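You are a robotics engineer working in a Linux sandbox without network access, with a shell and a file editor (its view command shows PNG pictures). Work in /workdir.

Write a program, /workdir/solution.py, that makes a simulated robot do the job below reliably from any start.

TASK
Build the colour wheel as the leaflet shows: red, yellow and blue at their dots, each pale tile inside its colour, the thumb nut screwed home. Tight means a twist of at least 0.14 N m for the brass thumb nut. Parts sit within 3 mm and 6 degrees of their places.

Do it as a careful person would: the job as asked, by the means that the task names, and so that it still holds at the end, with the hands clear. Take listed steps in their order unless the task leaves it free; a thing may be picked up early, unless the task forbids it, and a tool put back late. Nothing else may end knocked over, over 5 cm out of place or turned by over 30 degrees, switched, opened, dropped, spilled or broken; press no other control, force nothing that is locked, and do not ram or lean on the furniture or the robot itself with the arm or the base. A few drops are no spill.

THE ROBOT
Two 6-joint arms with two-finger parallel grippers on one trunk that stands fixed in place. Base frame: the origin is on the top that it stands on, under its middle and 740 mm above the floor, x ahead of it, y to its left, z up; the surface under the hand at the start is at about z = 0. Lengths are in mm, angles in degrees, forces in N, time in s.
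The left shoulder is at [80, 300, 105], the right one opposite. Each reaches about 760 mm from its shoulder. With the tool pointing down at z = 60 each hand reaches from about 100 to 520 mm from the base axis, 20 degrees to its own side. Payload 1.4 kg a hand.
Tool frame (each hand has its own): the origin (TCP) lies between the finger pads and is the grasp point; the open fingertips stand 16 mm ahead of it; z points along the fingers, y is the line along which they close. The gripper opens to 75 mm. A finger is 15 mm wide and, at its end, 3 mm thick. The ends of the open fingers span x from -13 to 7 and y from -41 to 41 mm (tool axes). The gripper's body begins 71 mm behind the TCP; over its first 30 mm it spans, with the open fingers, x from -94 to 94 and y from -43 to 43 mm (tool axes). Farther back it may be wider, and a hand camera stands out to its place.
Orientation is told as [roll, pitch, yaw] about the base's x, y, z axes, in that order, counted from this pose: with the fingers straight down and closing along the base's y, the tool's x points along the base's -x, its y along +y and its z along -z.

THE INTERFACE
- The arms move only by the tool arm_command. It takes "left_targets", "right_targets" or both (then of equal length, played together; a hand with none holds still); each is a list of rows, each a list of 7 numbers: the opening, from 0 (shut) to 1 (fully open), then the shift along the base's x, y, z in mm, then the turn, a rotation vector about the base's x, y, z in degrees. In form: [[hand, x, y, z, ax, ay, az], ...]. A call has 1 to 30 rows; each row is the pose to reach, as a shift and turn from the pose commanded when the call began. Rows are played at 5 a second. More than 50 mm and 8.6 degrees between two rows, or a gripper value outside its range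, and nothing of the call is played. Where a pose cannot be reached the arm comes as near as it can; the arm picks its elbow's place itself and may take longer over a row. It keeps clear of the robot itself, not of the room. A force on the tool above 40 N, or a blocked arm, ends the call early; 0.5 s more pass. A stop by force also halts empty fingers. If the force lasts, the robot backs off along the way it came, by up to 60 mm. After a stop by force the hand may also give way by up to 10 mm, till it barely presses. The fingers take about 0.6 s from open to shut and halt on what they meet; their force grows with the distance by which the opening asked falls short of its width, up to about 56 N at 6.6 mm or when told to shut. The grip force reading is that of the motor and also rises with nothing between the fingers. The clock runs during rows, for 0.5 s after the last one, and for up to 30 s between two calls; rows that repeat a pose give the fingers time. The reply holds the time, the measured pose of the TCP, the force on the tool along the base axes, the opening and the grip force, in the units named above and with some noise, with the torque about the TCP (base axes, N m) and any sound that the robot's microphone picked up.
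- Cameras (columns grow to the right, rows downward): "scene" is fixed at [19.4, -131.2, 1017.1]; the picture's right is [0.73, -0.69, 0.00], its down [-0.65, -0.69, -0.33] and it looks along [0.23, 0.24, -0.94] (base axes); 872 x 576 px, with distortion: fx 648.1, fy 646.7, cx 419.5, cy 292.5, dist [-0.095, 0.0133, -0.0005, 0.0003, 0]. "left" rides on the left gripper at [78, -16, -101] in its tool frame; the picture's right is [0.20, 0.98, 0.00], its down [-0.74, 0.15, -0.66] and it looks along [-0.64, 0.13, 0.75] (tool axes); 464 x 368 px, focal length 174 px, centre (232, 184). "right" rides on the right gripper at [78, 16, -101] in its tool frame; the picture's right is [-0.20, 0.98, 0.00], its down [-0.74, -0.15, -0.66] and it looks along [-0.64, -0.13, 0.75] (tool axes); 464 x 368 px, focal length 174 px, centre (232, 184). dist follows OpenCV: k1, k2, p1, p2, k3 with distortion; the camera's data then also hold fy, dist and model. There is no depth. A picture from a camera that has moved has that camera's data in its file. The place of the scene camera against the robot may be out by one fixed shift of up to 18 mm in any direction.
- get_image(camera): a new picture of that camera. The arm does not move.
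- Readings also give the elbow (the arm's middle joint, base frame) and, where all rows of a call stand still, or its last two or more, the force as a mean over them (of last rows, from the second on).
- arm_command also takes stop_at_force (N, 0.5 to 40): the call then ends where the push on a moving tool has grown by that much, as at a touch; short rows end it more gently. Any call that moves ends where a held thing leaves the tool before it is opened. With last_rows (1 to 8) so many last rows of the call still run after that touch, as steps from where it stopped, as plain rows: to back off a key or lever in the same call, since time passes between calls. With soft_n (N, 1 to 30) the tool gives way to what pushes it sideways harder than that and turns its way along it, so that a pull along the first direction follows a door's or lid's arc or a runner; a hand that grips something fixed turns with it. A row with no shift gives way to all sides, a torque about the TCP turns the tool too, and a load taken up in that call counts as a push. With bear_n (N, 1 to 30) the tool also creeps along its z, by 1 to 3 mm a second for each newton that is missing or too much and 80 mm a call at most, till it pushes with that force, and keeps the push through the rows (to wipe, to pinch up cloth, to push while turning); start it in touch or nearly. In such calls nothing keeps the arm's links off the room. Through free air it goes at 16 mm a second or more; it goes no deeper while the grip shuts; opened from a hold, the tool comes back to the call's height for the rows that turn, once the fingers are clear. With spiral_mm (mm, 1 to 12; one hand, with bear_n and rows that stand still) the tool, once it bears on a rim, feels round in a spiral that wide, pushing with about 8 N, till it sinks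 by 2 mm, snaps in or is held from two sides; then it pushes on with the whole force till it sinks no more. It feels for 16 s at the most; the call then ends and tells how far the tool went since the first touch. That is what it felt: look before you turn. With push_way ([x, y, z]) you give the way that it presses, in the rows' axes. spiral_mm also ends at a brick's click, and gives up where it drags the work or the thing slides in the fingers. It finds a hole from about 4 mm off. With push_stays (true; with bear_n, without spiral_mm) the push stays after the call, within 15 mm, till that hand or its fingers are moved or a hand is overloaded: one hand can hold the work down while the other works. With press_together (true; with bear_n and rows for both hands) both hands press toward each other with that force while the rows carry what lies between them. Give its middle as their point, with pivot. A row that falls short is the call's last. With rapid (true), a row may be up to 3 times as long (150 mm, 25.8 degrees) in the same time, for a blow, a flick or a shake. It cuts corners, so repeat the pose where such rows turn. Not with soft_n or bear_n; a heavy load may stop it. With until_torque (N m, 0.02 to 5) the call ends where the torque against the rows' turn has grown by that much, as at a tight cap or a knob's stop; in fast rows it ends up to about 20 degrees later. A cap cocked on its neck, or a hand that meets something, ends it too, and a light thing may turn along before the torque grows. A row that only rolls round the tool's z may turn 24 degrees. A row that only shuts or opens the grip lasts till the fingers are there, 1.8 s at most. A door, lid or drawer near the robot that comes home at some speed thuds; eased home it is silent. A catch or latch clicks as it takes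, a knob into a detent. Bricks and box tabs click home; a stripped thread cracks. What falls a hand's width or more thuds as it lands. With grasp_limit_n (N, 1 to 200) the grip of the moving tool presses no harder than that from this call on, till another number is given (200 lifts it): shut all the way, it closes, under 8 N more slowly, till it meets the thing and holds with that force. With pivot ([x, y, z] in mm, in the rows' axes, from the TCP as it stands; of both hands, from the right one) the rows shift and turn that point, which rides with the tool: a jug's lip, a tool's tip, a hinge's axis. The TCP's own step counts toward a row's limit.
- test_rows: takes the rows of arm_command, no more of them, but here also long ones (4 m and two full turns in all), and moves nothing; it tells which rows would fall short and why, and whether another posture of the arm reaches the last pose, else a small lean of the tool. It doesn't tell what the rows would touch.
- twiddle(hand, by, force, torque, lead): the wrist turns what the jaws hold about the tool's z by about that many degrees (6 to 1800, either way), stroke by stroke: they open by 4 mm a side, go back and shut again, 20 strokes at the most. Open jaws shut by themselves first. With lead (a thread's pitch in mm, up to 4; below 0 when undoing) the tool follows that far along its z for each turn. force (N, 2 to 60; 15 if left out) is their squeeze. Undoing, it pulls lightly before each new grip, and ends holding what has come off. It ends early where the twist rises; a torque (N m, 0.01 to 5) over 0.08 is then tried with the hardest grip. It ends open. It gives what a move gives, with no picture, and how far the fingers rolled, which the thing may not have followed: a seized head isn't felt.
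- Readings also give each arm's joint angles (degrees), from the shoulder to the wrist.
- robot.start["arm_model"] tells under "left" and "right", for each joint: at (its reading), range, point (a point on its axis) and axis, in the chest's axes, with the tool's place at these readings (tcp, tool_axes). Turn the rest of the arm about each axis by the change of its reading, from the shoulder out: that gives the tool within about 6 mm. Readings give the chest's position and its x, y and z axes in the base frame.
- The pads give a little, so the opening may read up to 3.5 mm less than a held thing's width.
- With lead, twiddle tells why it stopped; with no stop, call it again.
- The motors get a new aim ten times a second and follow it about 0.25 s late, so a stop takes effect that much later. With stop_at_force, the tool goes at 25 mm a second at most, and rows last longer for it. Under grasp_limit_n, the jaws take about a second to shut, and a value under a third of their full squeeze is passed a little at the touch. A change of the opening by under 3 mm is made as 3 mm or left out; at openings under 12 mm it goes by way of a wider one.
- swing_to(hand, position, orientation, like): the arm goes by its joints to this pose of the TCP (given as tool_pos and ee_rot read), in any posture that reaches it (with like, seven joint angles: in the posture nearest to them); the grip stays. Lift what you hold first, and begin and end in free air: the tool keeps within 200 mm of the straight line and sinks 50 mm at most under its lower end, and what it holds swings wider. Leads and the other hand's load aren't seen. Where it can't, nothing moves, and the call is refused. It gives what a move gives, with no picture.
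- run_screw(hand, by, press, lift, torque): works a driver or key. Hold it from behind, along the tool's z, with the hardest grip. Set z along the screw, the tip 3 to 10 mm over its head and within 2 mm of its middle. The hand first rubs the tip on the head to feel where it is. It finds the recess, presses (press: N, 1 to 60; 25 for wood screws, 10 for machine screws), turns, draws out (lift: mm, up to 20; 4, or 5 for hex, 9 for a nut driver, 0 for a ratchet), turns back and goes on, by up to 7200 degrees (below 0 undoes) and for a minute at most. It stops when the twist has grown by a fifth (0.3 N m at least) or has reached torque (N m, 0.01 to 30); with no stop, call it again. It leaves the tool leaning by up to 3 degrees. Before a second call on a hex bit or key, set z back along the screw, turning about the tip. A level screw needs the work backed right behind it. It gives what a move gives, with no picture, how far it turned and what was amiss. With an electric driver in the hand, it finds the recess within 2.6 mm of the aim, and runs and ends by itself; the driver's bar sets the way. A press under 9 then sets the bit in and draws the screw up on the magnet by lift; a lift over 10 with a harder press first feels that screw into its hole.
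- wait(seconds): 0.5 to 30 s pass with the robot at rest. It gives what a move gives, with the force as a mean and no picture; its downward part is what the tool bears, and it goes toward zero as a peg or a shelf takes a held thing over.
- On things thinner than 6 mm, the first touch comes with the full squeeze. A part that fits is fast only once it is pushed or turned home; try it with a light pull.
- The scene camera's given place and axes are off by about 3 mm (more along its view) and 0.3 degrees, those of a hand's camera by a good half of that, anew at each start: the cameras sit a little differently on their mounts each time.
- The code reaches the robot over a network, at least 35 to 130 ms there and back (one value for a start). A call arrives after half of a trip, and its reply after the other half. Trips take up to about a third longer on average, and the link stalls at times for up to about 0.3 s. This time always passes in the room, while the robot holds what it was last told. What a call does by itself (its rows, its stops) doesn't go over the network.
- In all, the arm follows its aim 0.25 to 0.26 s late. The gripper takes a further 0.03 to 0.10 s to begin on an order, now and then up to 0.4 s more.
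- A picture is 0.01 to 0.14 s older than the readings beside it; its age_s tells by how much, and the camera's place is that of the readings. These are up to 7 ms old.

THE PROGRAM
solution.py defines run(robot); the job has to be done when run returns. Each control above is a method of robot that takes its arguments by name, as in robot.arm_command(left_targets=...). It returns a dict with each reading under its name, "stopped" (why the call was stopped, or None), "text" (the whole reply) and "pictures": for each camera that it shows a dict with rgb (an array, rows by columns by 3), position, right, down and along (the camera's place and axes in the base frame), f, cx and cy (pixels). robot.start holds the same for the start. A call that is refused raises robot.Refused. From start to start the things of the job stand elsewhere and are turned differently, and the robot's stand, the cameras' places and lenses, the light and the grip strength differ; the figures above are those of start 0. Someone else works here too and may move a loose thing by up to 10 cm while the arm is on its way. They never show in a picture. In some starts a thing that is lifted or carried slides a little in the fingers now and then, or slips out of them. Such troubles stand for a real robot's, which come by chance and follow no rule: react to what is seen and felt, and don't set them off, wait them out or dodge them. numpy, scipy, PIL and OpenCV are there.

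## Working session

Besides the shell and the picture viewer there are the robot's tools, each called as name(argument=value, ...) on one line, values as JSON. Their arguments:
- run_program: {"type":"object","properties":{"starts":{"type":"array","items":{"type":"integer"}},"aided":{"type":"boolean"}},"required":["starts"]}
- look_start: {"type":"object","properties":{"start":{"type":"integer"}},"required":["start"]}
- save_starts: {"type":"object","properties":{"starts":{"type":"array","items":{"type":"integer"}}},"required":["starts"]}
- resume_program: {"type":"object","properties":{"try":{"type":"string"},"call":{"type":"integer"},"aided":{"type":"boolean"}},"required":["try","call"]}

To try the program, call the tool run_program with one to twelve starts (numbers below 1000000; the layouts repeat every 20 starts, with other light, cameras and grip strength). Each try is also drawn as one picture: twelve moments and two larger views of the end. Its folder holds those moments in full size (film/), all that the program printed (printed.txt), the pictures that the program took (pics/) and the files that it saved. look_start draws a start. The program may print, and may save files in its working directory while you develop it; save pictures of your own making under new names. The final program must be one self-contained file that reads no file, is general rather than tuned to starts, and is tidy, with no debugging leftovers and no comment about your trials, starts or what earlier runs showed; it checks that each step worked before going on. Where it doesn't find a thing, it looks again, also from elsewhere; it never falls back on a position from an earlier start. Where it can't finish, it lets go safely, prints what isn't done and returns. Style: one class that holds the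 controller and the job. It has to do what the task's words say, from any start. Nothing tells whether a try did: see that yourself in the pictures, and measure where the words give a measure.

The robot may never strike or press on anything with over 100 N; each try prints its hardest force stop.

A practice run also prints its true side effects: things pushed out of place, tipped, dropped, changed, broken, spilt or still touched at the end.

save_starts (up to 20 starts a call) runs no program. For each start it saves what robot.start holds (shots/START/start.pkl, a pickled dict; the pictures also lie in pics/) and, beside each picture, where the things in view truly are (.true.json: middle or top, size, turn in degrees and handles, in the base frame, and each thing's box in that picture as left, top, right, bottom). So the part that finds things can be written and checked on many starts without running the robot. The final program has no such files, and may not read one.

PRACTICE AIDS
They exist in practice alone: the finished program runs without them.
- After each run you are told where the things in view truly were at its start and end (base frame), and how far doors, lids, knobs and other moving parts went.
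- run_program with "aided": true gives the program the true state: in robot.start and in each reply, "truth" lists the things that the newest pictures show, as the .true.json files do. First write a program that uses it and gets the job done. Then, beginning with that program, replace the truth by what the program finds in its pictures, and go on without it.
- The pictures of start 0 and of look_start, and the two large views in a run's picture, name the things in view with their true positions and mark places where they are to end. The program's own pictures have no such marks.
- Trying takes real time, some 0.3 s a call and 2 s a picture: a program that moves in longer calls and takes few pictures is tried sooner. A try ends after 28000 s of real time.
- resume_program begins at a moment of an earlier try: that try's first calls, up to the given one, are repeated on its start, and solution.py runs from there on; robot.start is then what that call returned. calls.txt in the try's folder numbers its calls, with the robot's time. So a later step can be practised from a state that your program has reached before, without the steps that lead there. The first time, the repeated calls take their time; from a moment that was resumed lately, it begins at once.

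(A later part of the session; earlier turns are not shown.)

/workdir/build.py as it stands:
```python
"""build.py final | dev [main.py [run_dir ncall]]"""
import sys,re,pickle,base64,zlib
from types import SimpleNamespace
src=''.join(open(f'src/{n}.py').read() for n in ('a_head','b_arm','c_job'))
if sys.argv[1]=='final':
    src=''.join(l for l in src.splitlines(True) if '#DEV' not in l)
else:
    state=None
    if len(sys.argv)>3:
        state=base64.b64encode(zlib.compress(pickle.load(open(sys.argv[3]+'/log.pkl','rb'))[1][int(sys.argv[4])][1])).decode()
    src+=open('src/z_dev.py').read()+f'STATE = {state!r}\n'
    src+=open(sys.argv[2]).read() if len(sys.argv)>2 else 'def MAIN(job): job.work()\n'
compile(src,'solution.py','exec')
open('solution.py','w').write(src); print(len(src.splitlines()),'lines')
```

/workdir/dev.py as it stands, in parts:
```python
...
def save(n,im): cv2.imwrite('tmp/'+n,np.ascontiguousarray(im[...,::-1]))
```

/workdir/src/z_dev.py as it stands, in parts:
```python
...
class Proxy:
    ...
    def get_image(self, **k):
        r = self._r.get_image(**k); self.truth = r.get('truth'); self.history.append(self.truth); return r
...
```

View /workdir/runs/018_start3001/film.png

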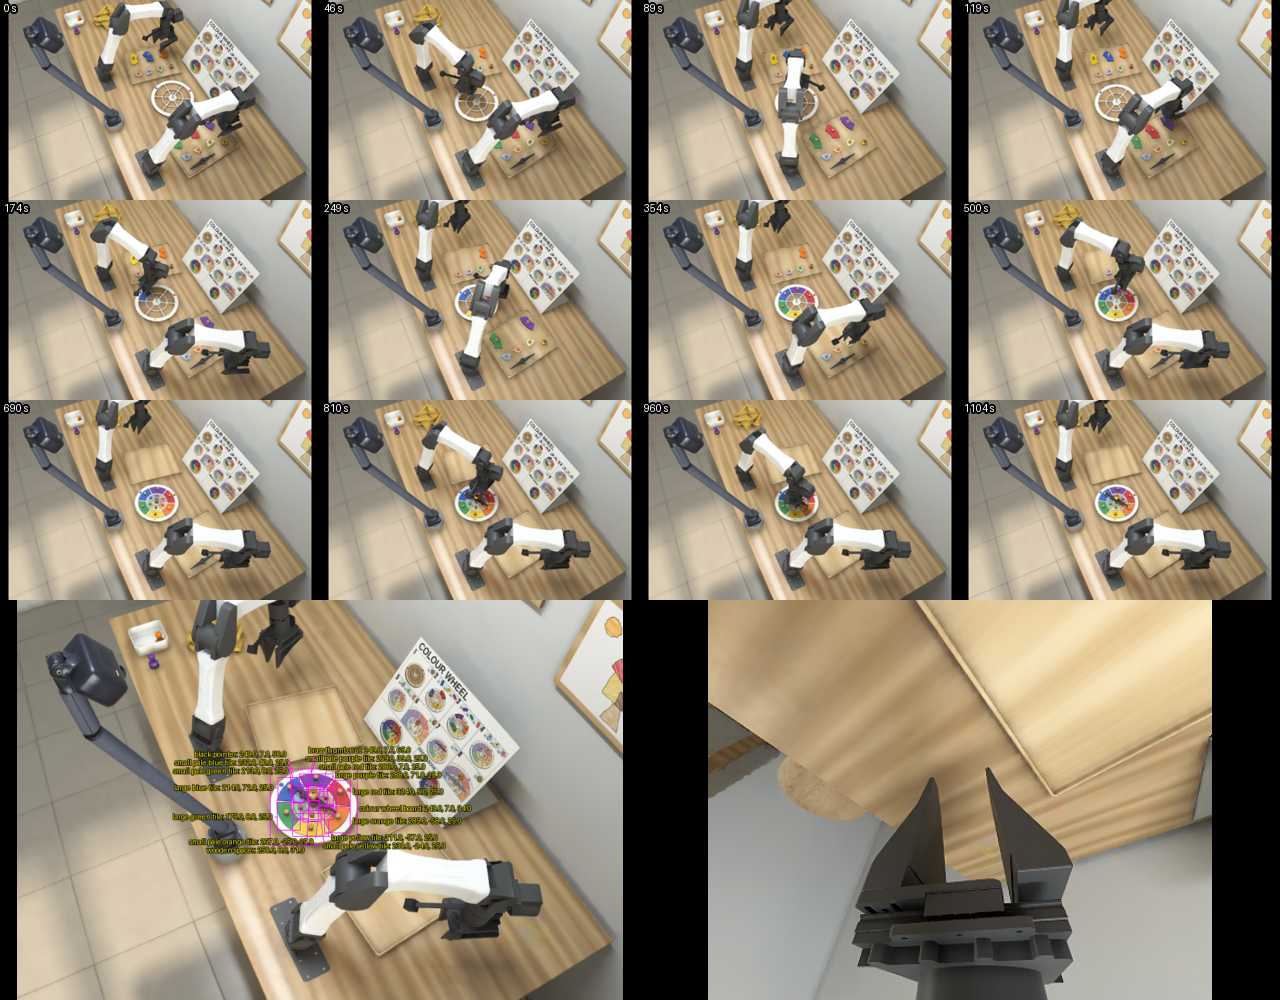

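```bash
cd /workdir && cat > solution.py <<'E'
def run(robot):
    print(robot.start["text"])
    for k, v in robot.start.items():
        if k not in ("text", "pictures", "arm_model"):
            print(k, v)
    robot.get_image(camera="scene")
    robot.get_image(camera="right")
E
ls runs/018_start3001/pics | grep -E "^1[789]" | grep png | tr '\n' ' '
```

```text
171_right.png 174_right.png 178_right.png 181_right.png 185_right.png 189_right.png 194_left.png 196_left.png 
```

resume_program(try="018_start3001", call=187)

```text
start 3001: the program ran to its end; ended at 418 s after 2 calls; force stops 1, the hardest at 40 N; side effects: wheel inner blue is still touched; picture: runs/020_start3001/film.png
truly, at the start (base frame, mm): colour wheel board middle [339.0, -5.0, 34.0], turned -91.0 degrees; large red tile middle [333.0, -225.0, 18.0], turned -77.0 degrees; large orange tile middle [442.0, 314.0, 18.0], turned -111.0 degrees; large yellow tile middle [264.0, 343.0, 18.0], turned 71.0 degrees; large green tile middle [235.0, -233.0, 18.0], turned -91.0 degrees; large blue tile middle [349.0, 325.0, 18.0], turned -85.0 degrees; large purple tile middle [433.0, -216.0, 18.0], turned 101.0 degrees; small pale red tile middle [238.0, 226.0, 18.0], turned -69.0 degrees; small pale orange tile middle [312.0, -321.0, 18.0], turned 10.0 degrees; small pale yellow tile middle [382.0, -313.0, 18.0], turned -165.0 degrees; small pale green tile middle [370.0, 208.0, 18.0], turned -119.0 degrees; small pale blue tile middle [242.0, -328.0, 18.0], turned -15.0 degrees; small pale purple tile middle [305.0, 214.0, 18.0], turned 61.0 degrees; wooden spacer middle [437.0, 192.0, 16.0], turned -99.0 degrees; black pointer middle [303.0, -380.0, 11.0], turned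 -85.0 degrees; brass thumb nut middle [447.0, -346.0, 11.0], turned 95.0 degrees
truly, at the end (base frame, mm): colour wheel board middle [249.0, 8.0, 34.0], turned -91.0 degrees; large red tile middle [324.0, 6.0, 25.0], turned -91.0 degrees; large orange tile middle [285.0, -57.0, 25.0], turned -151.0 degrees; large yellow tile middle [210.0, -56.0, 25.0], turned 149.0 degrees; large green tile middle [174.0, 9.0, 25.0], turned 89.0 degrees; large blue tile middle [213.0, 73.0, 25.0], turned 29.0 degrees; large purple tile middle [287.0, 72.0, 25.0], turned -32.0 degrees; small pale red tile middle [238.0, 226.0, 18.0], turned -69.0 degrees; small pale orange tile middle [312.0, -322.0, 18.0], turned 11.0 degrees; small pale yellow tile middle [382.0, -313.0, 18.0], turned -164.0 degrees; small pale green tile middle [370.0, 208.0, 18.0], turned -119.0 degrees; small pale blue tile middle [241.0, -329.0, 18.0], turned -13.0 degrees; small pale purple tile middle [305.0, 214.0, 18.0], turned 61.0 degrees; wooden spacer middle [437.0, 192.0, 16.0], turned -99.0 degrees; black pointer middle [303.0, -380.0, 11.0], turned -84.0 degrees; brass thumb nut middle [447.0, -346.0, 11.0], turned 96.0 degrees
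time_s: 417.3
left_tool_pos: [332.8, 448.8, 121.2]
left_ee_rot: [-1.6, -0.1, 21.5]
left_force: [-0.8, -0.4, 0.2]
left_mean force: [-0.89, -0.71, -0.93]
left_ft_torque: [0.05, 0.0, 0.02]
left_width: 24.4
left_gripper_force: 0.0
left_joint angles: [-28.5, 18.2, 0.0, 84.3, 77.6, 88.4, -7.0]
left_elbow: [150.1, 349.0, 356.0]
right_tool_pos: [241.4, -328.4, 32.6]
right_ee_rot: [-0.3, 0.2, 91.3]
right_force: [-0.5, 0.6, 0.6]
right_mean force: [-0.72, 2.53, 12.72]
right_ft_torque: [0.0, -0.02, -0.03]
right_width: 11.3
right_gripper_force: 59.7
right_joint angles: [5.2, -17.2, 0.0, 140.5, 56.3, 90.3, -86.1]
right_elbow: [2.0, -305.1, 357.1]
right joints allow a turn about the tool's z of: [230.0, -30.0]
chest position: [0.1, -0.2, 104.9]
chest axes: [[1.0, 0.0, 0.0], [0.0, 1.0, 0.0], [0.0, 0.0, 1.0]]
stops so far: 1, the hardest at 40 N
stopped in row 1 (right hand): the force on the tool passed its limit at 40 N (the readings are from after the stop); the commanded pose is now the measured one
stopped stopped in row 1 (right hand): the force on the tool passed its limit at 40 N (the readings are from after the stop); the commanded pose is now the measured one
time_s 417.3
left_tool_pos [332.8, 448.8, 121.2]
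left_ee_rot [-1.6, -0.1, 21.5]
left_force [-0.8, -0.4, 0.2]
left_mean force [-0.89, -0.71, -0.93]
left_ft_torque [0.05, 0.0, 0.02]
left_width 24.4
left_gripper_force 0.0
left_joint angles [-28.5, 18.2, 0.0, 84.3, 77.6, 88.4, -7.0]
left_elbow [150.1, 349.0, 356.0]
right_tool_pos [241.4, -328.4, 32.6]
right_ee_rot [-0.3, 0.2, 91.3]
right_force [-0.5, 0.6, 0.6]
right_mean force [-0.72, 2.53, 12.72]
right_ft_torque [0.0, -0.02, -0.03]
right_width 11.3
right_gripper_force 59.7
right_joint angles [5.2, -17.2, 0.0, 140.5, 56.3, 90.3, -86.1]
right_elbow [2.0, -305.1, 357.1]
right joints allow a turn about the tool's z of [230.0, -30.0]
chest position [0.1, -0.2, 104.9]
chest axes [[1.0, 0.0, 0.0], [0.0, 1.0, 0.0], [0.0, 0.0, 1.0]]
stops so far 1, the hardest at 40 N
stopped in row 1 (right hand) the force on the tool passed its limit at 40 N (the readings are from after the stop); the commanded pose is now the measured one
```

```bash
cd /workdir && python3 build.py final && cmp solution.py tmp/final_018.py && ls runs/020_start3001/pics runs/020_start3001/film && python3 - <<'E'
from PIL import Image
import glob
fs=sorted(glob.glob('runs/020_start3001/pics/*.png'))
print(fs)
E
```

```text
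1348 lines
runs/020_start3001/film:
00_0s.png
01_32s.png
02_52s.png
03_80s.png
04_105s.png
05_138s.png
06_162s.png
07_211s.png
08_249s.png
09_316s.png
10_375s.png
11_418s.png

runs/020_start3001/pics:
226_scene.json
226_scene.png
227_right.json
227_right.png
['runs/020_start3001/pics/226_scene.png', 'runs/020_start3001/pics/227_right.png']
```

View /workdir/runs/020_start3001/film.png

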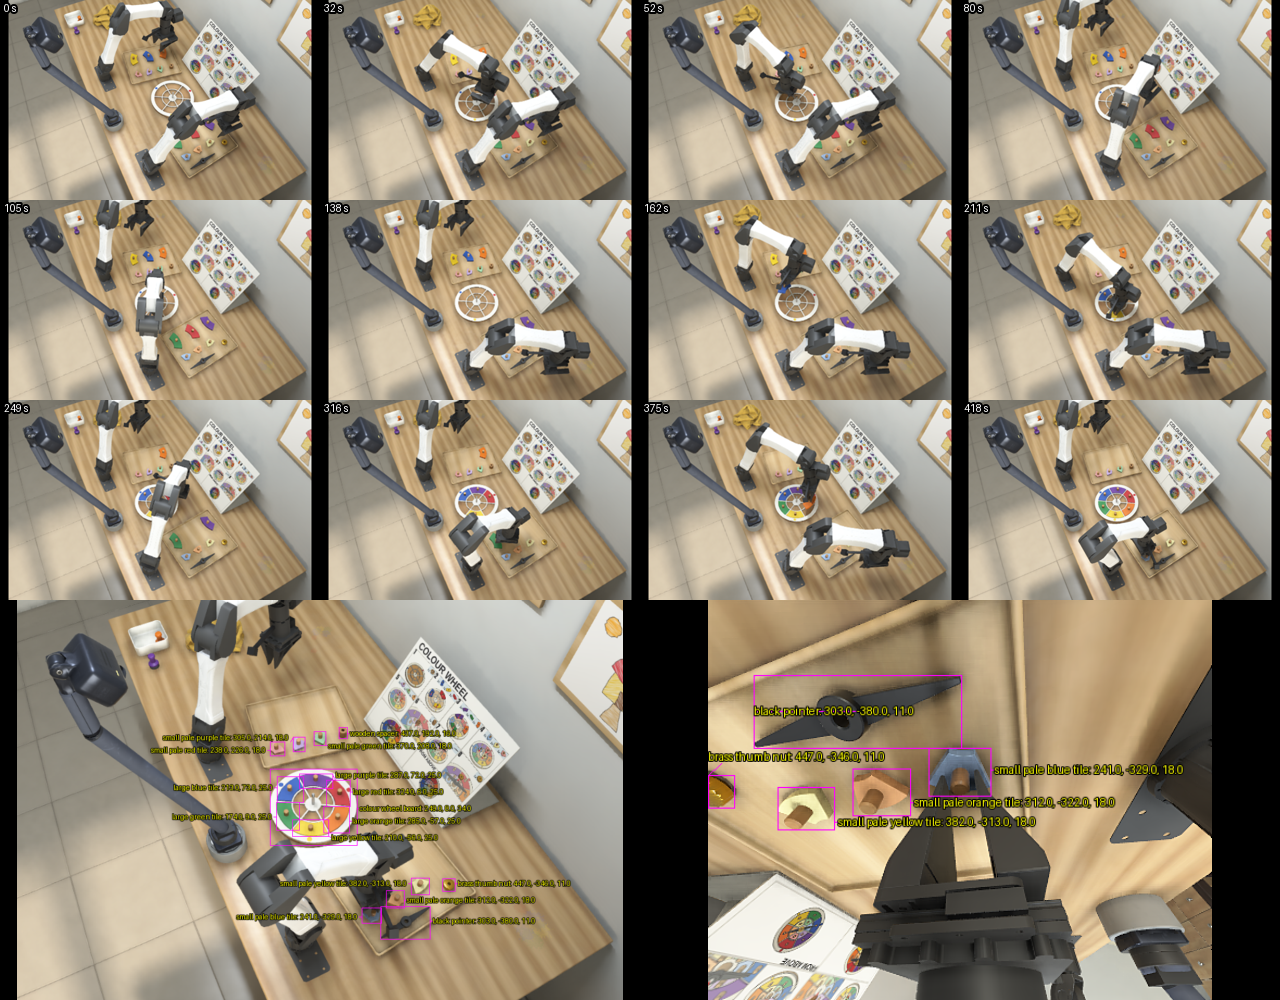

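```bash
cd /workdir && cat > solution.py <<'E'
def run(robot):
    print(robot.start["text"])
    m = robot.start.get("arm_model")
    if m: print(m["right"]["range"])
    robot.get_image(camera="right")
E
```

```text
(no output)
```

resume_program(try="018_start3001", call=188)

```text
start 3001: the program ran to its end; ended at 418 s after 1 calls; force stops 1, the hardest at 40 N; side effects: wheel inner blue is still touched; picture: runs/021_start3001/film.png
truly, at the start (base frame, mm): colour wheel board middle [339.0, -5.0, 34.0], turned -91.0 degrees; large red tile middle [333.0, -225.0, 18.0], turned -77.0 degrees; large orange tile middle [442.0, 314.0, 18.0], turned -111.0 degrees; large yellow tile middle [264.0, 343.0, 18.0], turned 71.0 degrees; large green tile middle [235.0, -233.0, 18.0], turned -91.0 degrees; large blue tile middle [349.0, 325.0, 18.0], turned -85.0 degrees; large purple tile middle [433.0, -216.0, 18.0], turned 101.0 degrees; small pale red tile middle [238.0, 226.0, 18.0], turned -69.0 degrees; small pale orange tile middle [312.0, -321.0, 18.0], turned 10.0 degrees; small pale yellow tile middle [382.0, -313.0, 18.0], turned -165.0 degrees; small pale green tile middle [370.0, 208.0, 18.0], turned -119.0 degrees; small pale blue tile middle [242.0, -328.0, 18.0], turned -15.0 degrees; small pale purple tile middle [305.0, 214.0, 18.0], turned 61.0 degrees; wooden spacer middle [437.0, 192.0, 16.0], turned -99.0 degrees; black pointer middle [303.0, -380.0, 11.0], turned -85.0 degrees; brass thumb nut middle [447.0, -346.0, 11.0], turned 95.0 degrees
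truly, at the end (base frame, mm): colour wheel board middle [249.0, 8.0, 34.0], turned -91.0 degrees; large red tile middle [324.0, 6.0, 25.0], turned -91.0 degrees; large orange tile middle [285.0, -57.0, 25.0], turned -151.0 degrees; large yellow tile middle [210.0, -56.0, 25.0], turned 149.0 degrees; large green tile middle [174.0, 9.0, 25.0], turned 89.0 degrees; large blue tile middle [213.0, 73.0, 25.0], turned 29.0 degrees; large purple tile middle [287.0, 72.0, 25.0], turned -32.0 degrees; small pale red tile middle [238.0, 226.0, 18.0], turned -69.0 degrees; small pale orange tile middle [312.0, -322.0, 18.0], turned 11.0 degrees; small pale yellow tile middle [382.0, -313.0, 18.0], turned -164.0 degrees; small pale green tile middle [370.0, 208.0, 18.0], turned -119.0 degrees; small pale blue tile middle [240.0, -329.0, 29.0], turned -13.0 degrees; small pale purple tile middle [305.0, 214.0, 18.0], turned 61.0 degrees; wooden spacer middle [437.0, 192.0, 16.0], turned -99.0 degrees; black pointer middle [303.0, -380.0, 11.0], turned -84.0 degrees; brass thumb nut middle [447.0, -346.0, 11.0], turned 96.0 degrees
time_s: 418.1
left_tool_pos: [332.8, 448.6, 121.2]
left_ee_rot: [-1.6, -0.1, 21.4]
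left_force: [-1.0, -0.5, 0.1]
left_ft_torque: [0.03, 0.02, -0.01]
left_width: 24.4
left_gripper_force: 0.2
left_joint angles: [-28.4, 18.2, 0.0, 84.3, 77.6, 88.4, -7.0]
left_elbow: [150.0, 349.1, 356.0]
right_tool_pos: [240.2, -328.3, 43.4]
right_ee_rot: [0.1, 0.3, 91.4]
right_force: [-0.6, -0.7, -2.8]
right_ft_torque: [0.01, -0.05, 0.02]
right_width: 11.3
right_gripper_force: 60.3
right_joint angles: [5.3, -17.9, 0.0, 138.4, 59.6, 90.3, -86.1]
right_elbow: [-1.0, -306.0, 356.1]
right joints allow a turn about the tool's z of: [230.0, -30.0]
chest position: [0.1, -0.2, 104.9]
chest axes: [[1.0, 0.0, 0.0], [0.0, 1.0, 0.0], [0.0, 0.0, 1.0]]
stops so far: 1, the hardest at 40 N
stopped in row 1 (right hand): the held thing left the tool; the commanded pose is now the measured one
[[-148.0, 173.0], [-88.0, 118.0], [0.0, 0.0], [2.0, 175.0], [-88.0, 88.0], [2.0, 178.0], [-118.0, 118.0]]
```

resume_program(try="018_start3001", call=186)

```text
start 3001: the program ran to its end; ended at 417 s after 1 calls; force stops 0; side effects: wheel inner blue is still touched; picture: runs/022_start3001/film.png
truly, at the start (base frame, mm): colour wheel board middle [339.0, -5.0, 34.0], turned -91.0 degrees; large red tile middle [333.0, -225.0, 18.0], turned -77.0 degrees; large orange tile middle [442.0, 314.0, 18.0], turned -111.0 degrees; large yellow tile middle [264.0, 343.0, 18.0], turned 71.0 degrees; large green tile middle [235.0, -233.0, 18.0], turned -91.0 degrees; large blue tile middle [349.0, 325.0, 18.0], turned -85.0 degrees; large purple tile middle [433.0, -216.0, 18.0], turned 101.0 degrees; small pale red tile middle [238.0, 226.0, 18.0], turned -69.0 degrees; small pale orange tile middle [312.0, -321.0, 18.0], turned 10.0 degrees; small pale yellow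 tile middle [382.0, -313.0, 18.0], turned -165.0 degrees; small pale green tile middle [370.0, 208.0, 18.0], turned -119.0 degrees; small pale blue tile middle [242.0, -328.0, 18.0], turned -15.0 degrees; small pale purple tile middle [305.0, 214.0, 18.0], turned 61.0 degrees; wooden spacer middle [437.0, 192.0, 16.0], turned -99.0 degrees; black pointer middle [303.0, -380.0, 11.0], turned -85.0 degrees; brass thumb nut middle [447.0, -346.0, 11.0], turned 95.0 degrees
truly, at the end (base frame, mm): colour wheel board middle [249.0, 8.0, 34.0], turned -91.0 degrees; large red tile middle [324.0, 6.0, 25.0], turned -91.0 degrees; large orange tile middle [285.0, -57.0, 25.0], turned -151.0 degrees; large yellow tile middle [210.0, -56.0, 25.0], turned 149.0 degrees; large green tile middle [174.0, 9.0, 25.0], turned 89.0 degrees; large blue tile middle [213.0, 73.0, 25.0], turned 29.0 degrees; large purple tile middle [287.0, 72.0, 25.0], turned -32.0 degrees; small pale red tile middle [238.0, 226.0, 18.0], turned -69.0 degrees; small pale orange tile middle [312.0, -321.0, 18.0], turned 11.0 degrees; small pale yellow tile middle [382.0, -313.0, 18.0], turned -164.0 degrees; small pale green tile middle [370.0, 208.0, 18.0], turned -119.0 degrees; small pale blue tile middle [242.0, -328.0, 18.0], turned -14.0 degrees; small pale purple tile middle [305.0, 214.0, 18.0], turned 61.0 degrees; wooden spacer middle [437.0, 192.0, 16.0], turned -99.0 degrees; black pointer middle [303.0, -380.0, 11.0], turned -84.0 degrees; brass thumb nut middle [447.0, -346.0, 11.0], turned 96.0 degrees
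time_s: 416.5
left_tool_pos: [332.4, 448.8, 121.2]
left_ee_rot: [-1.6, 0.0, 21.5]
left_force: [-2.4, -1.5, -0.6]
left_ft_torque: [0.05, 0.0, 0.02]
left_width: 24.4
left_gripper_force: 0.2
left_joint angles: [-28.5, 18.3, 0.0, 84.3, 77.6, 88.4, -7.0]
left_elbow: [150.0, 349.1, 356.0]
right_tool_pos: [244.5, -327.5, 31.1]
right_ee_rot: [-0.9, 0.0, 91.3]
right_force: [-1.5, 0.5, 10.2]
right_ft_torque: [0.02, 0.19, -0.02]
right_width: 24.5
right_gripper_force: 0.5
right_joint angles: [5.2, -16.9, 0.0, 140.6, 55.3, 90.1, -86.0]
right_elbow: [4.0, -305.0, 358.1]
right joints allow a turn about the tool's z of: [230.0, -30.0]
chest position: [0.1, -0.2, 104.9]
chest axes: [[1.0, 0.0, 0.0001], [0.0, 1.0, -0.0001], [-0.0001, 0.0001, 1.0]]
[[-148.0, 173.0], [-88.0, 118.0], [0.0, 0.0], [2.0, 175.0], [-88.0, 88.0], [2.0, 178.0], [-118.0, 118.0]]
```

resume_program(try="018_start3001", call=184)

```text
start 3001: the program ran to its end; ended at 414 s after 1 calls; force stops 0; side effects: none; picture: runs/023_start3001/film.png
truly, at the start (base frame, mm): colour wheel board middle [339.0, -5.0, 34.0], turned -91.0 degrees; large red tile middle [333.0, -225.0, 18.0], turned -77.0 degrees; large orange tile middle [442.0, 314.0, 18.0], turned -111.0 degrees; large yellow tile middle [264.0, 343.0, 18.0], turned 71.0 degrees; large green tile middle [235.0, -233.0, 18.0], turned -91.0 degrees; large blue tile middle [349.0, 325.0, 18.0], turned -85.0 degrees; large purple tile middle [433.0, -216.0, 18.0], turned 101.0 degrees; small pale red tile middle [238.0, 226.0, 18.0], turned -69.0 degrees; small pale orange tile middle [312.0, -321.0, 18.0], turned 10.0 degrees; small pale yellow tile middle [382.0, -313.0, 18.0], turned -165.0 degrees; small pale green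 tile middle [370.0, 208.0, 18.0], turned -119.0 degrees; small pale blue tile middle [242.0, -328.0, 18.0], turned -15.0 degrees; small pale purple tile middle [305.0, 214.0, 18.0], turned 61.0 degrees; wooden spacer middle [437.0, 192.0, 16.0], turned -99.0 degrees; black pointer middle [303.0, -380.0, 11.0], turned -85.0 degrees; brass thumb nut middle [447.0, -346.0, 11.0], turned 95.0 degrees
truly, at the end (base frame, mm): colour wheel board middle [249.0, 8.0, 34.0], turned -91.0 degrees; large red tile middle [324.0, 6.0, 25.0], turned -91.0 degrees; large orange tile middle [285.0, -57.0, 25.0], turned -151.0 degrees; large yellow tile middle [210.0, -56.0, 25.0], turned 149.0 degrees; large green tile middle [174.0, 9.0, 25.0], turned 89.0 degrees; large blue tile middle [213.0, 73.0, 25.0], turned 29.0 degrees; large purple tile middle [287.0, 72.0, 25.0], turned -32.0 degrees; small pale red tile middle [238.0, 226.0, 18.0], turned -69.0 degrees; small pale orange tile middle [312.0, -321.0, 18.0], turned 10.0 degrees; small pale yellow tile middle [382.0, -313.0, 18.0], turned -165.0 degrees; small pale green tile middle [370.0, 208.0, 18.0], turned -119.0 degrees; small pale blue tile middle [242.0, -328.0, 18.0], turned -15.0 degrees; small pale purple tile middle [305.0, 214.0, 18.0], turned 61.0 degrees; wooden spacer middle [437.0, 192.0, 16.0], turned -99.0 degrees; black pointer middle [303.0, -380.0, 11.0], turned -85.0 degrees; brass thumb nut middle [447.0, -346.0, 11.0], turned 95.0 degrees
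time_s: 413.6
left_tool_pos: [332.4, 448.7, 121.1]
left_ee_rot: [-1.6, 0.0, 21.5]
left_force: [-2.4, -1.6, -0.6]
left_ft_torque: [0.05, 0.0, 0.02]
left_width: 24.4
left_gripper_force: 0.2
left_joint angles: [-28.5, 18.2, 0.0, 84.3, 77.6, 88.4, -7.0]
left_elbow: [150.0, 349.1, 356.0]
right_tool_pos: [242.7, -327.7, 35.4]
right_ee_rot: [-0.1, -0.3, 90.0]
right_force: [-0.5, -0.5, -0.6]
right_ft_torque: [-0.01, 0.0, 0.01]
right_width: 24.4
right_gripper_force: 0.1
right_joint angles: [4.8, -16.7, 0.0, 139.4, 57.1, 89.7, -85.2]
right_elbow: [4.0, -305.0, 358.1]
right joints allow a turn about the tool's z of: [220.0, -30.0]
chest position: [0.1, -0.2, 104.9]
chest axes: [[1.0, 0.0, 0.0], [0.0, 1.0, 0.0], [0.0, 0.0, 1.0]]
[[-148.0, 173.0], [-88.0, 118.0], [0.0, 0.0], [2.0, 175.0], [-88.0, 88.0], [2.0, 178.0], [-118.0, 118.0]]
```

```bash
cd /workdir && python3 build.py final && cmp solution.py tmp/final_018.py
```

```text
1348 lines
```

```bash
cd /workdir && for d in runs/018_*; do echo "== $d"; cat $d/printed.txt; done; python3 - <<'E'
L=[l.split() for l in open('runs/018_start12000/calls.txt')]
prev=0;out=[]
for l in L:
    t=float(l[1]); 
    out.append(f"{l[0]}:{'I' if l[3]=='get_image' else 'A'}{t-prev:.1f}")
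    prev=t
for i in range(308,min(len(out),462),14): print(' '.join(out[i:i+14]))
E
ls runs/018_start12000/pics | grep png | tr '\n' ' '
```

```text
== runs/018_start10015
The pale blue tile needs another try.
The colour wheel is built and its nut is tight.
== runs/018_start1007
The colour wheel is built and its nut is tight.
== runs/018_start11004
The colour wheel is built and its nut is tight.
== runs/018_start12000
The pale blue tile needs another try.
The pale blue tile needs another try.
The thumb nut isn't in the fingers.
The thumb nut needs another try.
The colour wheel is built and its nut is tight.
== runs/018_start2017
The pointer needs another try.
The colour wheel is built and its nut is tight.
== runs/018_start3001
The colour wheel is built and its nut is tight.
== runs/018_start4002
The colour wheel is built and its nut is tight.
== runs/018_start5003
The thumb nut needs another try.
The colour wheel is built and its nut is tight.
== runs/018_start6005
The colour wheel is built and its nut is tight.
== runs/018_start7006
The colour wheel is built and its nut is tight.
== runs/018_start8008
The large red tile needs another try.
The colour wheel is built and its nut is tight.
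== runs/018_start9009
The pale blue tile needs another try.
The colour wheel is built and its nut is tight.
309:A4.0 310:I0.1 311:A3.5 312:I0.1 313:A2.8 314:A1.2 315:A1.4 316:I0.1 317:A5.9 318:I0.1 319:A2.5 320:A3.0 321:I0.1 322:A6.6
323:A1.2 324:A1.4 325:I0.1 326:A5.2 327:I0.1 328:A3.5 329:I0.1 330:A2.8 331:A1.3 332:A1.3 333:I0.3 334:A6.7 335:A3.4 336:I0.1
337:A2.5 338:A3.0 339:I0.1 340:A6.7 341:A1.2 342:A1.5 343:I0.0 344:A9.5 345:A2.0 346:A5.3 347:I0.1 348:A3.5 349:I0.1 350:A2.8
351:A1.2 352:A1.6 353:I0.1 354:A6.1 355:A2.8 356:A1.2 357:A1.6 358:A5.2 359:A4.9 360:I0.2 361:A3.6 362:I0.1 363:A2.9 364:A1.1
365:A1.5 366:I0.0 367:A4.7 368:I0.1 369:A2.5 370:A3.0 371:I0.1 372:A6.7 373:A1.2 374:A1.4 375:I0.1 376:A5.8 377:A2.8 378:I0.1
379:A3.7 380:I0.0 381:A2.9 382:A3.0 383:A1.2 384:A1.4 385:I0.1 386:A5.3 387:A3.2 388:I0.1 389:A3.1 390:I0.1 391:A6.7 392:A2.4
393:A4.2 394:A1.2 395:A1.6 396:I0.1 397:A7.5 398:A2.1 399:A3.0 400:I0.1 401:A3.7 402:I0.1 403:A2.8 404:A2.8 405:A1.2 406:A1.7
407:I0.1 408:A4.2 409:A2.8 410:A1.2 411:A1.7 412:A5.1 413:A6.7 414:A2.0 415:I0.1 416:A3.7 417:I0.1 418:A2.8 419:A2.8 420:A1.2
421:A1.4 422:I0.1 423:A5.5 424:I0.1 425:A3.3 426:I0.1 427:A6.7 428:A2.4 429:A4.2 430:A1.2 431:A1.7 432:I0.1 433:A10.0 434:A4.5
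435:I0.0 436:A3.8 437:I0.1 438:A2.8 439:A2.8 440:A2.8 441:A1.2 442:A1.6 443:I0.1 444:A6.7 445:A6.0 446:A2.8 447:A1.3 448:A1.6
449:A8.4 450:A2.2 451:A4.9 452:I0.1 453:A3.6 454:I0.1 455:A2.8 456:A2.9 457:A1.2 458:A1.2 459:I0.1 460:A1.4 461:A1.4 462:A4.9
000_left.png 000_right.png 000_scene.png 002_left.png 005_left.png 007_left.png 010_left.png 012_left.png 018_left.png 021_left.png 025_left.png 027_left.png 030_left.png 034_right.png 037_right.png 039_right.png 042_right.png 044_right.png 050_right.png 054_right.png 057_right.png 059_right.png 062_right.png 066_left.png 069_left.png 071_left.png 075_right.png 079_left.png 082_left.png 086_right.png 090_left.png 092_left.png 097_left.png 099_left.png 103_left.png 107_left.png 110_left.png 112_left.png 116_left.png 119_left.png 122_left.png 127_left.png 132_right.png 134_right.png 138_right.png 149_left.png 153_left.png 157_left.png 159_left.png 162_left.png 165_left.png 169_left.png 174_right.png 176_right.png 180_right.png 190_left.png 192_left.png 196_left.png 198_left.png 201_left.png 204_left.png 208_left.png 213_left.png 215_left.png 219_left.png 223_left.png 226_left.png 230_left.png 232_left.png 235_left.png 239_left.png 241_left.png 244_left.png 249_left.png 253_right.png 255_right.png 257_right.png 259_right.png 262_right.png 264_right.png 268_right.png 276_left.png 278_left.png 280_left.png 282_left.png 286_left.png 290_left.png 293_left.png 295_left.png 299_left.png 303_right.png 305_right.png 309_right.png 316_left.png 320_left.png 324_left.png 326_left.png 329_left.png 333_left.png 337_left.png 339_left.png 343_left.png 345_left.png 348_left.png 350_left.png 355_left.png 357_left.png 359_left.png 363_left.png 365_left.png 368_left.png 372_left.png 375_left.png 377_left.png 381_left.png 384_left.png 387_left.png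 391_left.png 396_right.png 398_right.png 402_right.png 409_left.png 412_left.png 416_left.png 418_left.png 421_left.png 425_left.png 428_left.png 430_left.png 436_left.png 439_left.png 441_left.png 447_left.png 451_right.png 453_right.png 459_right.png 467_left.png 469_left.png 474_left.png 476_left.png 479_left.png 485_left.png 488_right.png 490_right.png 496_right.png 506_left.png 508_left.png 513_left.png 518_right.png 521_right.png 523_right.png 525_right.png 530_right.png 538_left.png 541_left.png 546_left.png 550_left.png 552_left.png 559_left.png 562_left.png 570_left.png 579_left.png 587_left.png 595_left.png 604_left.png 612_left.png 620_left.png 628_left.png 637_left.png 645_left.png 710_left.png 728_left.png 
```

```bash
cd /workdir && cat build.py; cat sm.py; ls src; grep -c . src/*.py; grep -n "#dev\|# dev\|LOG\|log(" src/*.py | head -60
```

```text
"""build.py final | dev [main.py [run_dir ncall]]"""
import sys,re,pickle,base64,zlib
from types import SimpleNamespace
src=''.join(open(f'src/{n}.py').read() for n in ('a_head','b_arm','c_job'))
if sys.argv[1]=='final':
    src=''.join(l for l in src.splitlines(True) if '#DEV' not in l)
else:
    state=None
    if len(sys.argv)>3:
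        state=base64.b64encode(zlib.compress(pickle.load(open(sys.argv[3]+'/log.pkl','rb'))[1][int(sys.argv[4])][1])).decode()
    src+=open('src/z_dev.py').read()+f'STATE = {state!r}\n'
    src+=open(sys.argv[2]).read() if len(sys.argv)>2 else 'def MAIN(job): job.work()\n'
compile(src,'solution.py','exec')
open('solution.py','w').write(src); print(len(src.splitlines()),'lines')
"""sm.py run-prefix : summary of the logs"""
import sys,glob,re,numpy as np
for d in sorted(glob.glob(f'runs/{sys.argv[1]}*')):
    L=open(d+'/notes.txt').read().splitlines()
    nums=lambda l:[float(x) for x in re.findall(r'-?\d+\.\d+',l[l.index('['):])]
    T=[(l,nums(l)) for l in L if 'TIPPED' in l]
    print('==',d,L[-1][:40],'tips',len(T),'z',' '.join('%.1f'%n[2] for l,n in T))
    for l,n in T:
        if n[2]>2: print('  ',l[:130])
    for l in L:
        if re.search(r'SEARCH|LOST|STOPPED|relay True|TEXT|NUT tight|SLID|FAIL|Error|MOVED|PUT BACK|SEEK|DROP|SHIFT|NOT SEATED|BLOCKED|SWAP|NO APP',l): print('  ',l[:170])
    sh=lambda k:[float(l.split(k+' ')[1].split()[0]) for l in L if ' '+k+' ' in l and re.search(r'p\d+ '+k+' ',l)]
    print('   min shares: refit %.2f grip %.2f board %.2f'%tuple(min(sh(k)+[1]) for k in('refit','grip','board')),'lineups',sum('lineup' in l for l in L),'plans',sum('PLAN' in l for l in L),'board count',min([int(l.split('board ')[1].split()[1]) for l in L if re.search(r'p\d+ board ',l)]+[999]))
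a_head.py
b_arm.py
c_job.py
z_dev.py
src/a_head.py:392
src/b_arm.py:73
src/c_job.py:713
src/z_dev.py:91
src/c_job.py:87:        self.log('call', control, arm, arguments)  #DEV
src/c_job.py:214:        self.log('view', arm, picture, view)  #DEV
src/c_job.py:226:        self.log('fit', None, fit)  #DEV
src/c_job.py:357:            if part.seen and before is not part.seen: self.log('fit', part.shape, part.seen); self.note('  saw', part.name, part.seen.worth, part.seen.pose[:3, 3], yaw_of(part.seen.pose) / DEG, part.seen.colours[0][0], misfits[k, choice[k]], 'SWAP' if before and gap(before.pose, part.seen.pose) > 22 else '')  #DEV
src/c_job.py:370:        if part.seen: self.log('fit', part.shape, part.seen)  #DEV
src/c_job.py:473:        self.log('fit', part.shape, fit)  #DEV
src/c_job.py:553:        self.log('fit', shape, fit)  #DEV
src/c_job.py:648:        self.log('fit', part.shape, fit)  #DEV
src/c_job.py:674:        self.log('fit', NUT, fit)  #DEV
src/z_dev.py:63:    def log(self, kind, *a):
```

```bash
cd /workdir && python3 - <<'E'
from PIL import Image, ImageDraw
names="496_right 506_left 508_left 513_left 518_right 521_right 523_right 525_right 530_right 538_left 541_left 546_left".split()
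W,H=464,260
sheet=Image.new('RGB',(W*3,H*4))
for k,n in enumerate(names):
    im=Image.open(f'runs/018_start12000/pics/{n}.png').convert('RGB').crop((0,0,W,H))
    ImageDraw.Draw(im).text((4,4),n,fill=(255,0,0))
    sheet.paste(im,((k%3)*W,(k//3)*H))
sheet.save('tmp/a.png')
E
```

```text
(no output)
```

View /workdir/tmp/a.png

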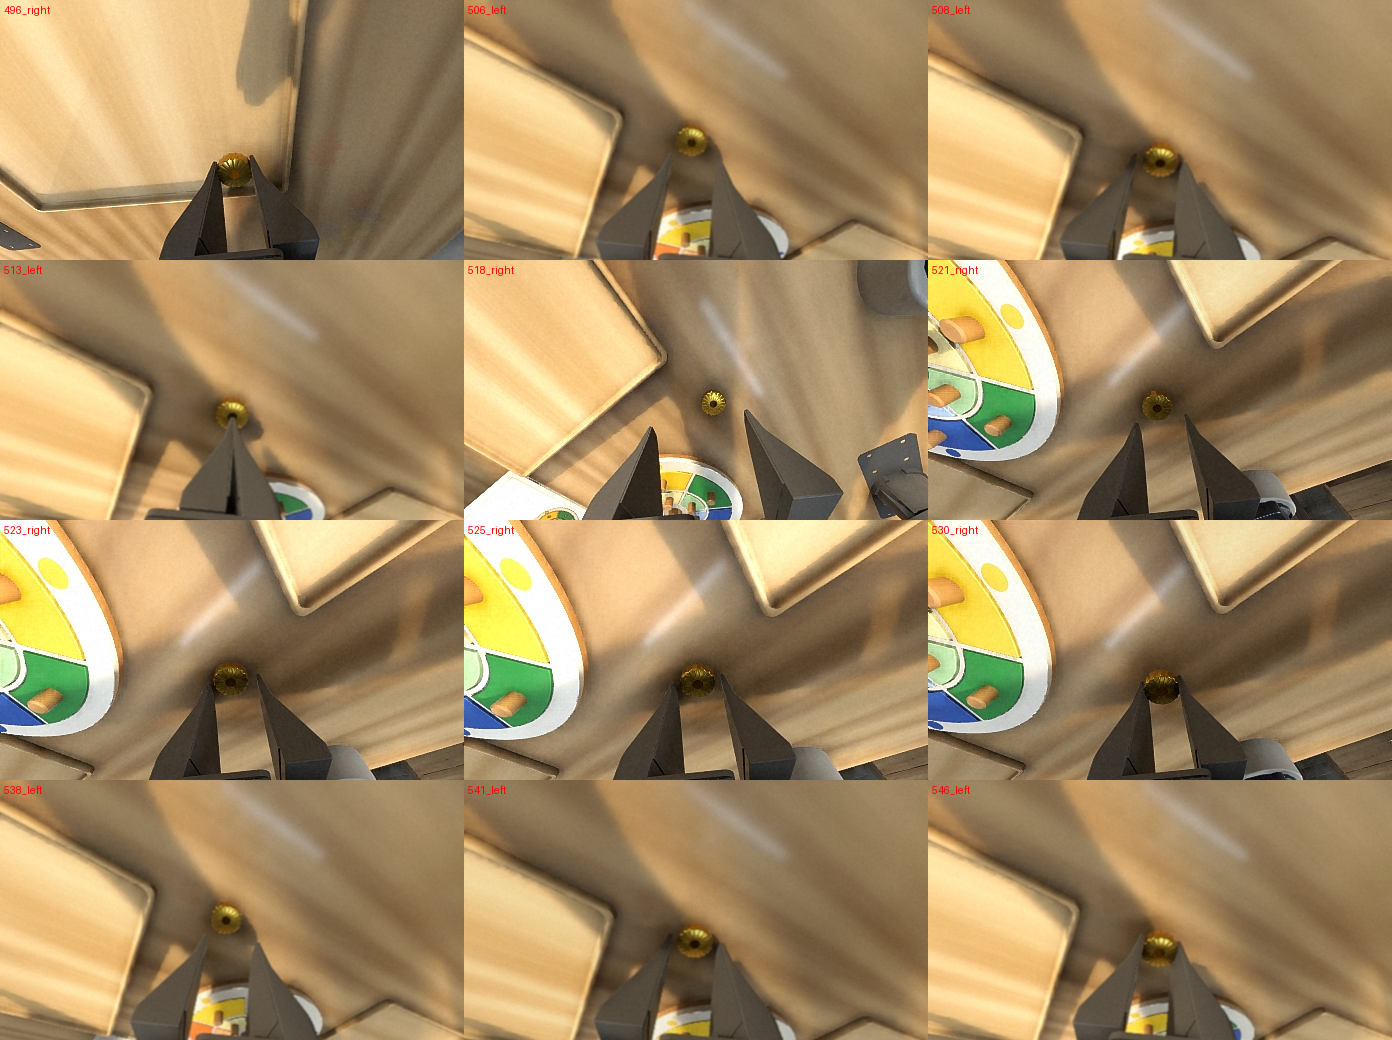

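```bash
cd /workdir && cat > solution.py <<'E'
def run(robot):
    print(robot.start["text"])
    robot.get_image(camera="left")
E
```

```text
(no output)
```

resume_program(try="018_start12000", call=457)

```text
start 12000: the program ran to its end; ended at 1078 s after 1 calls; force stops 0; side effects: wheel nut is still touched; picture: runs/024_start12000/film.png
truly, at the start (base frame, mm): colour wheel board middle [374.0, 117.0, 34.0], turned -89.0 degrees; large red tile middle [356.0, -140.0, 18.0], turned -86.0 degrees; large orange tile middle [454.0, 431.0, 18.0], turned -102.0 degrees; large yellow tile middle [273.0, 431.0, 18.0], turned 80.0 degrees; large green tile middle [258.0, -132.0, 18.0], turned -100.0 degrees; large blue tile middle [360.0, 427.0, 18.0], turned -76.0 degrees; large purple tile middle [456.0, -149.0, 18.0], turned 92.0 degrees; small pale red tile middle [266.0, 311.0, 18.0], turned -60.0 degrees; small pale orange tile middle [319.0, -233.0, 18.0], turned 1.0 degrees; small pale yellow tile middle [389.0, -236.0, 18.0], turned -174.0 degrees; small pale green tile middle [399.0, 314.0, 18.0], turned -110.0 degrees; small pale blue tile middle [249.0, -227.0, 18.0], turned -24.0 degrees; small pale purple tile middle [334.0, 310.0, 18.0], turned 70.0 degrees; wooden spacer middle [468.0, 310.0, 16.0], turned -90.0 degrees; black pointer middle [300.0, -288.0, 11.0], turned -94.0 degrees; brass thumb nut middle [448.0, -279.0, 11.0], turned 86.0 degrees
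truly, at the end (base frame, mm): colour wheel board middle [374.0, 117.0, 34.0], turned -89.0 degrees; large red tile middle [448.0, 118.0, 25.0], turned -89.0 degrees; large orange tile middle [411.0, 53.0, 25.0], turned -149.0 degrees; large yellow tile middle [337.0, 51.0, 25.0], turned 150.0 degrees; large green tile middle [299.0, 115.0, 25.0], turned 91.0 degrees; large blue tile middle [336.0, 181.0, 25.0], turned 31.0 degrees; brass thumb nut middle [207.0, -2.0, 7.0], turned -31.0 degrees; tile and pointer tray middle [352.0, -200.0, 7.0], turned -94.0 degrees; tile tray middle [365.0, 380.0, 7.0], turned -90.0 degrees; colour wheel leaflet middle [615.0, 100.0, 133.0], turned -90.0 degrees
time_s: 1078.4
left_tool_pos: [211.3, 10.5, 18.3]
left_ee_rot: [4.0, 1.9, 16.3]
left_force: [-0.2, 0.3, -0.2]
left_mean force: [0.02, 0.34, -0.2]
left_ft_torque: [-0.02, -0.01, -0.02]
left_width: 26.4
left_gripper_force: 56.0
left_joint angles: [54.8, 22.7, 0.0, 102.6, 59.2, 89.5, 71.1]
left_elbow: [130.0, 199.8, 349.0]
right_tool_pos: [331.8, -448.6, 122.1]
right_ee_rot: [0.8, 0.5, -27.4]
right_force: [-1.3, 2.2, -0.8]
right_mean force: [-1.88, 1.41, -0.95]
right_ft_torque: [-0.05, -0.01, 0.01]
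right_width: 37.6
right_gripper_force: 0.0
right_joint angles: [-28.9, 18.5, 0.0, 83.7, 78.3, 89.2, -1.5]
right_elbow: [151.0, -350.0, 355.0]
left joints allow a turn about the tool's z of: [200.0, -40.0]
chest position: [-0.0, -0.0, 104.8]
chest axes: [[1.0, 0.0, 0.0], [0.0, 1.0, 0.0], [0.0, 0.0, 1.0]]
```

resume_program(try="018_start12000", call=458)

```text
start 12000: the program ran to its end; ended at 1080 s after 1 calls; force stops 0; side effects: wheel nut is still touched; picture: runs/025_start12000/film.png
truly, at the start (base frame, mm): colour wheel board middle [374.0, 117.0, 34.0], turned -89.0 degrees; large red tile middle [356.0, -140.0, 18.0], turned -86.0 degrees; large orange tile middle [454.0, 431.0, 18.0], turned -102.0 degrees; large yellow tile middle [273.0, 431.0, 18.0], turned 80.0 degrees; large green tile middle [258.0, -132.0, 18.0], turned -100.0 degrees; large blue tile middle [360.0, 427.0, 18.0], turned -76.0 degrees; large purple tile middle [456.0, -149.0, 18.0], turned 92.0 degrees; small pale red tile middle [266.0, 311.0, 18.0], turned -60.0 degrees; small pale orange tile middle [319.0, -233.0, 18.0], turned 1.0 degrees; small pale yellow tile middle [389.0, -236.0, 18.0], turned -174.0 degrees; small pale green tile middle [399.0, 314.0, 18.0], turned -110.0 degrees; small pale blue tile middle [249.0, -227.0, 18.0], turned -24.0 degrees; small pale purple tile middle [334.0, 310.0, 18.0], turned 70.0 degrees; wooden spacer middle [468.0, 310.0, 16.0], turned -90.0 degrees; black pointer middle [300.0, -288.0, 11.0], turned -94.0 degrees; brass thumb nut middle [448.0, -279.0, 11.0], turned 86.0 degrees
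truly, at the end (base frame, mm): colour wheel board middle [374.0, 117.0, 34.0], turned -89.0 degrees; large red tile middle [448.0, 118.0, 25.0], turned -89.0 degrees; large orange tile middle [411.0, 53.0, 25.0], turned -149.0 degrees; large yellow tile middle [337.0, 51.0, 25.0], turned 150.0 degrees; large green tile middle [299.0, 115.0, 25.0], turned 91.0 degrees; large blue tile middle [336.0, 181.0, 25.0], turned 31.0 degrees; small pale orange tile middle [393.0, 85.0, 25.0], turned -148.0 degrees; small pale yellow tile middle [356.0, 85.0, 25.0], turned 152.0 degrees; brass thumb nut middle [206.0, -1.0, 30.0], turned -31.0 degrees; tile and pointer tray middle [352.0, -200.0, 7.0], turned -94.0 degrees; colour wheel leaflet middle [615.0, 100.0, 133.0], turned -90.0 degrees; tile tray middle [365.0, 380.0, 7.0], turned -90.0 degrees
time_s: 1079.8
left_tool_pos: [210.4, 12.1, 41.8]
left_ee_rot: [5.0, 2.2, 16.3]
left_force: [-0.2, 0.4, -1.9]
left_ft_torque: [-0.04, 0.01, -0.03]
left_width: 26.4
left_gripper_force: 55.8
left_joint angles: [54.8, 21.5, 0.0, 98.7, 65.2, 89.5, 71.0]
left_elbow: [126.9, 203.9, 351.0]
right_tool_pos: [332.0, -449.1, 122.2]
right_ee_rot: [0.8, 0.5, -27.4]
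right_force: [-2.0, 0.9, -1.0]
right_ft_torque: [-0.01, 0.03, 0.03]
right_width: 37.6
right_gripper_force: 0.1
right_joint angles: [-28.9, 18.5, 0.0, 83.7, 78.3, 89.2, -1.5]
right_elbow: [151.2, -350.0, 354.9]
left joints allow a turn about the tool's z of: [200.0, -40.0]
chest position: [-0.0, -0.0, 104.8]
chest axes: [[1.0, 0.0, 0.0], [0.0, 1.0, 0.0], [0.0, 0.0, 1.0]]
```

```bash
cd /workdir && python3 build.py final && cmp solution.py tmp/final_018.py; grep -n -B14 -A6 "LOST" runs/015_start64/notes.txt | cut -c1-220 | head -90
```

```text
1348 lines
383- 875.9 c393 p125 ease miss [1.22 -0.25 4.28 0.06 -0.31 0.01] F [2.40 -0.50 2.20]
384- 878.7 c394 p125 ease miss [1.11 0.47 9.06 0.47 -0.49 -0.00] F [-0.30 -0.20 5.50]
385- 881.5 c395 p125 ease miss [-1.40 -0.75 -2.28 -0.08 0.59 0.04] F [1.00 0.80 -0.60]
386- 882.6 c396 p125 shut 26.70 touched True z 1.07 seen 4.01 off [1.04 0.57 2.29]
387- 884.2 c398 p126 grip 0.78 46 change [0.65 -1.67 -0.02 -0.24 0.12 -0.41] at [-1.10 0.65 16.72] loose 0.93 [-2.33 0.50 17.40] [0.63 -4.21 -0.01] true None
388- 891.8 c400 p126 ease miss [1.43 0.56 7.86 0.54 -0.07 -0.04] F [-0.90 -2.00 2.70]
389- 894.4 c402 p126 PLAN thumb nut left cost 0.12 yaw 150.00 lean 0.00 relay False [345.68 107.15]
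390- 909.1 c406 p127 refit 0.88 76 [-7.02 0.58 1.33] z 2.19 tilt 0.49 [41.55 0.72 0.61 0.00] 0.39
391- 912.8 c407 p127 ease miss [0.04 -0.04 0.71 0.02 0.21 -0.13] F [-0.50 1.70 0.10]
392- 912.8 c408 p128 refit 0.76 76 [1.51 -0.57 0.83] z 3.02 tilt 0.39 [42.59 0.73 0.51 0.00] 0.34
393- 915.7 c409 p128 ease miss [0.55 -1.33 5.30 -0.10 -0.20 -0.06] F [-1.10 0.20 3.40]
394- 918.5 c410 p128 ease miss [0.30 0.65 -0.10 0.34 0.04 0.05] F [-0.20 -0.90 -0.50]
395- 919.6 c411 p128 shut 26.70 touched True z 1.32 seen 3.02 off [-0.76 0.00 0.10]
396- 921.4 c412 p128 STOPPED stopped in row 5 (left hand): the held thing left the tool; the commanded pose is now the measured one
397: 921.4 c413 p129 LOST thumb nut 0.00 [207.56 -0.96 23.55]
398- 924.4 c415 p129 SEARCH thumb nut
399- 937.8 c419 p130   saw thumb nut 0.93 [209.77 0.74 3.86] 0.00 [43.53 0.70 0.76 0.00] 0.74 
400- 937.8 c419 p130 PLAN thumb nut left cost 3.69 yaw -150.00 lean 0.00 relay True [210.00 0.00]
401- 953.3 c423 p131 refit 0.85 75 [-3.54 -1.03 -0.87] z 2.98 tilt 1.67 [41.98 0.71 0.61 0.00] 0.58
402- 957.1 c424 p131 ease miss [0.47 -0.11 0.44 -0.05 -0.08 -0.00] F [-0.30 0.00 -0.10]
403- 957.1 c425 p132 refit 0.85 75 [1.64 0.46 0.70] z 3.63 tilt 0.98 [41.62 0.69 0.63 0.00] 1.03
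404- 960.0 c426 p132 ease miss [0.48 -1.26 4.68 -0.37 -0.11 -0.01] F [-1.20 0.00 2.30]
405- 962.8 c427 p132 ease miss [0.61 -1.16 9.50 -0.50 -0.30 -0.02] F [-0.70 -0.90 6.20]
406- 965.5 c428 p132 ease miss [-0.00 0.55 -1.87 0.25 0.00 -0.11] F [-0.10 -1.90 -1.70]
407- 966.7 c429 p132 shut 26.70 touched True z 1.14 seen 3.63 off [0.65 -1.82 2.06]
408- 968.3 c431 p133 grip 0.87 45 change [-1.12 -1.06 0.06 -0.05 0.12 -0.27] at [-1.85 0.37 16.87] loose 0.91 [-1.72 0.31 16.48] [0.10 -0.95 0.01] true None
409- 969.6 c432 p133 STOPPED stopped in row 5 (left hand): the held thing left the tool; the commanded pose is now the measured one
410: 969.6 c432 p133 LOST thumb nut 0.00 [206.31 4.17 51.11]
411- 972.5 c434 p133 SEARCH thumb nut
412- 976.7 c436 p134   saw thumb nut 0.90 [202.63 10.72 4.00] 0.00 [42.10 0.76 0.61 0.00] 0.07 
413- 976.7 c436 p134 PLAN thumb nut left cost 3.69 yaw 15.00 lean 0.00 relay True [210.00 0.00]
414- 982.7 c438 p135 refit 0.88 73 [3.58 -1.73 -5.31] z -1.31 tilt 2.96 [40.95 0.76 0.54 0.00] 0.06
415- 986.4 c439 p135 ease miss [-0.05 0.13 0.52 -0.00 -0.12 -0.03] F [-0.20 -0.30 -0.60]
416- 986.4 c440 p136 refit 0.84 75 [-0.85 0.32 1.28] z -0.08 tilt 3.84 [40.37 0.75 0.51 0.00] 0.15
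```

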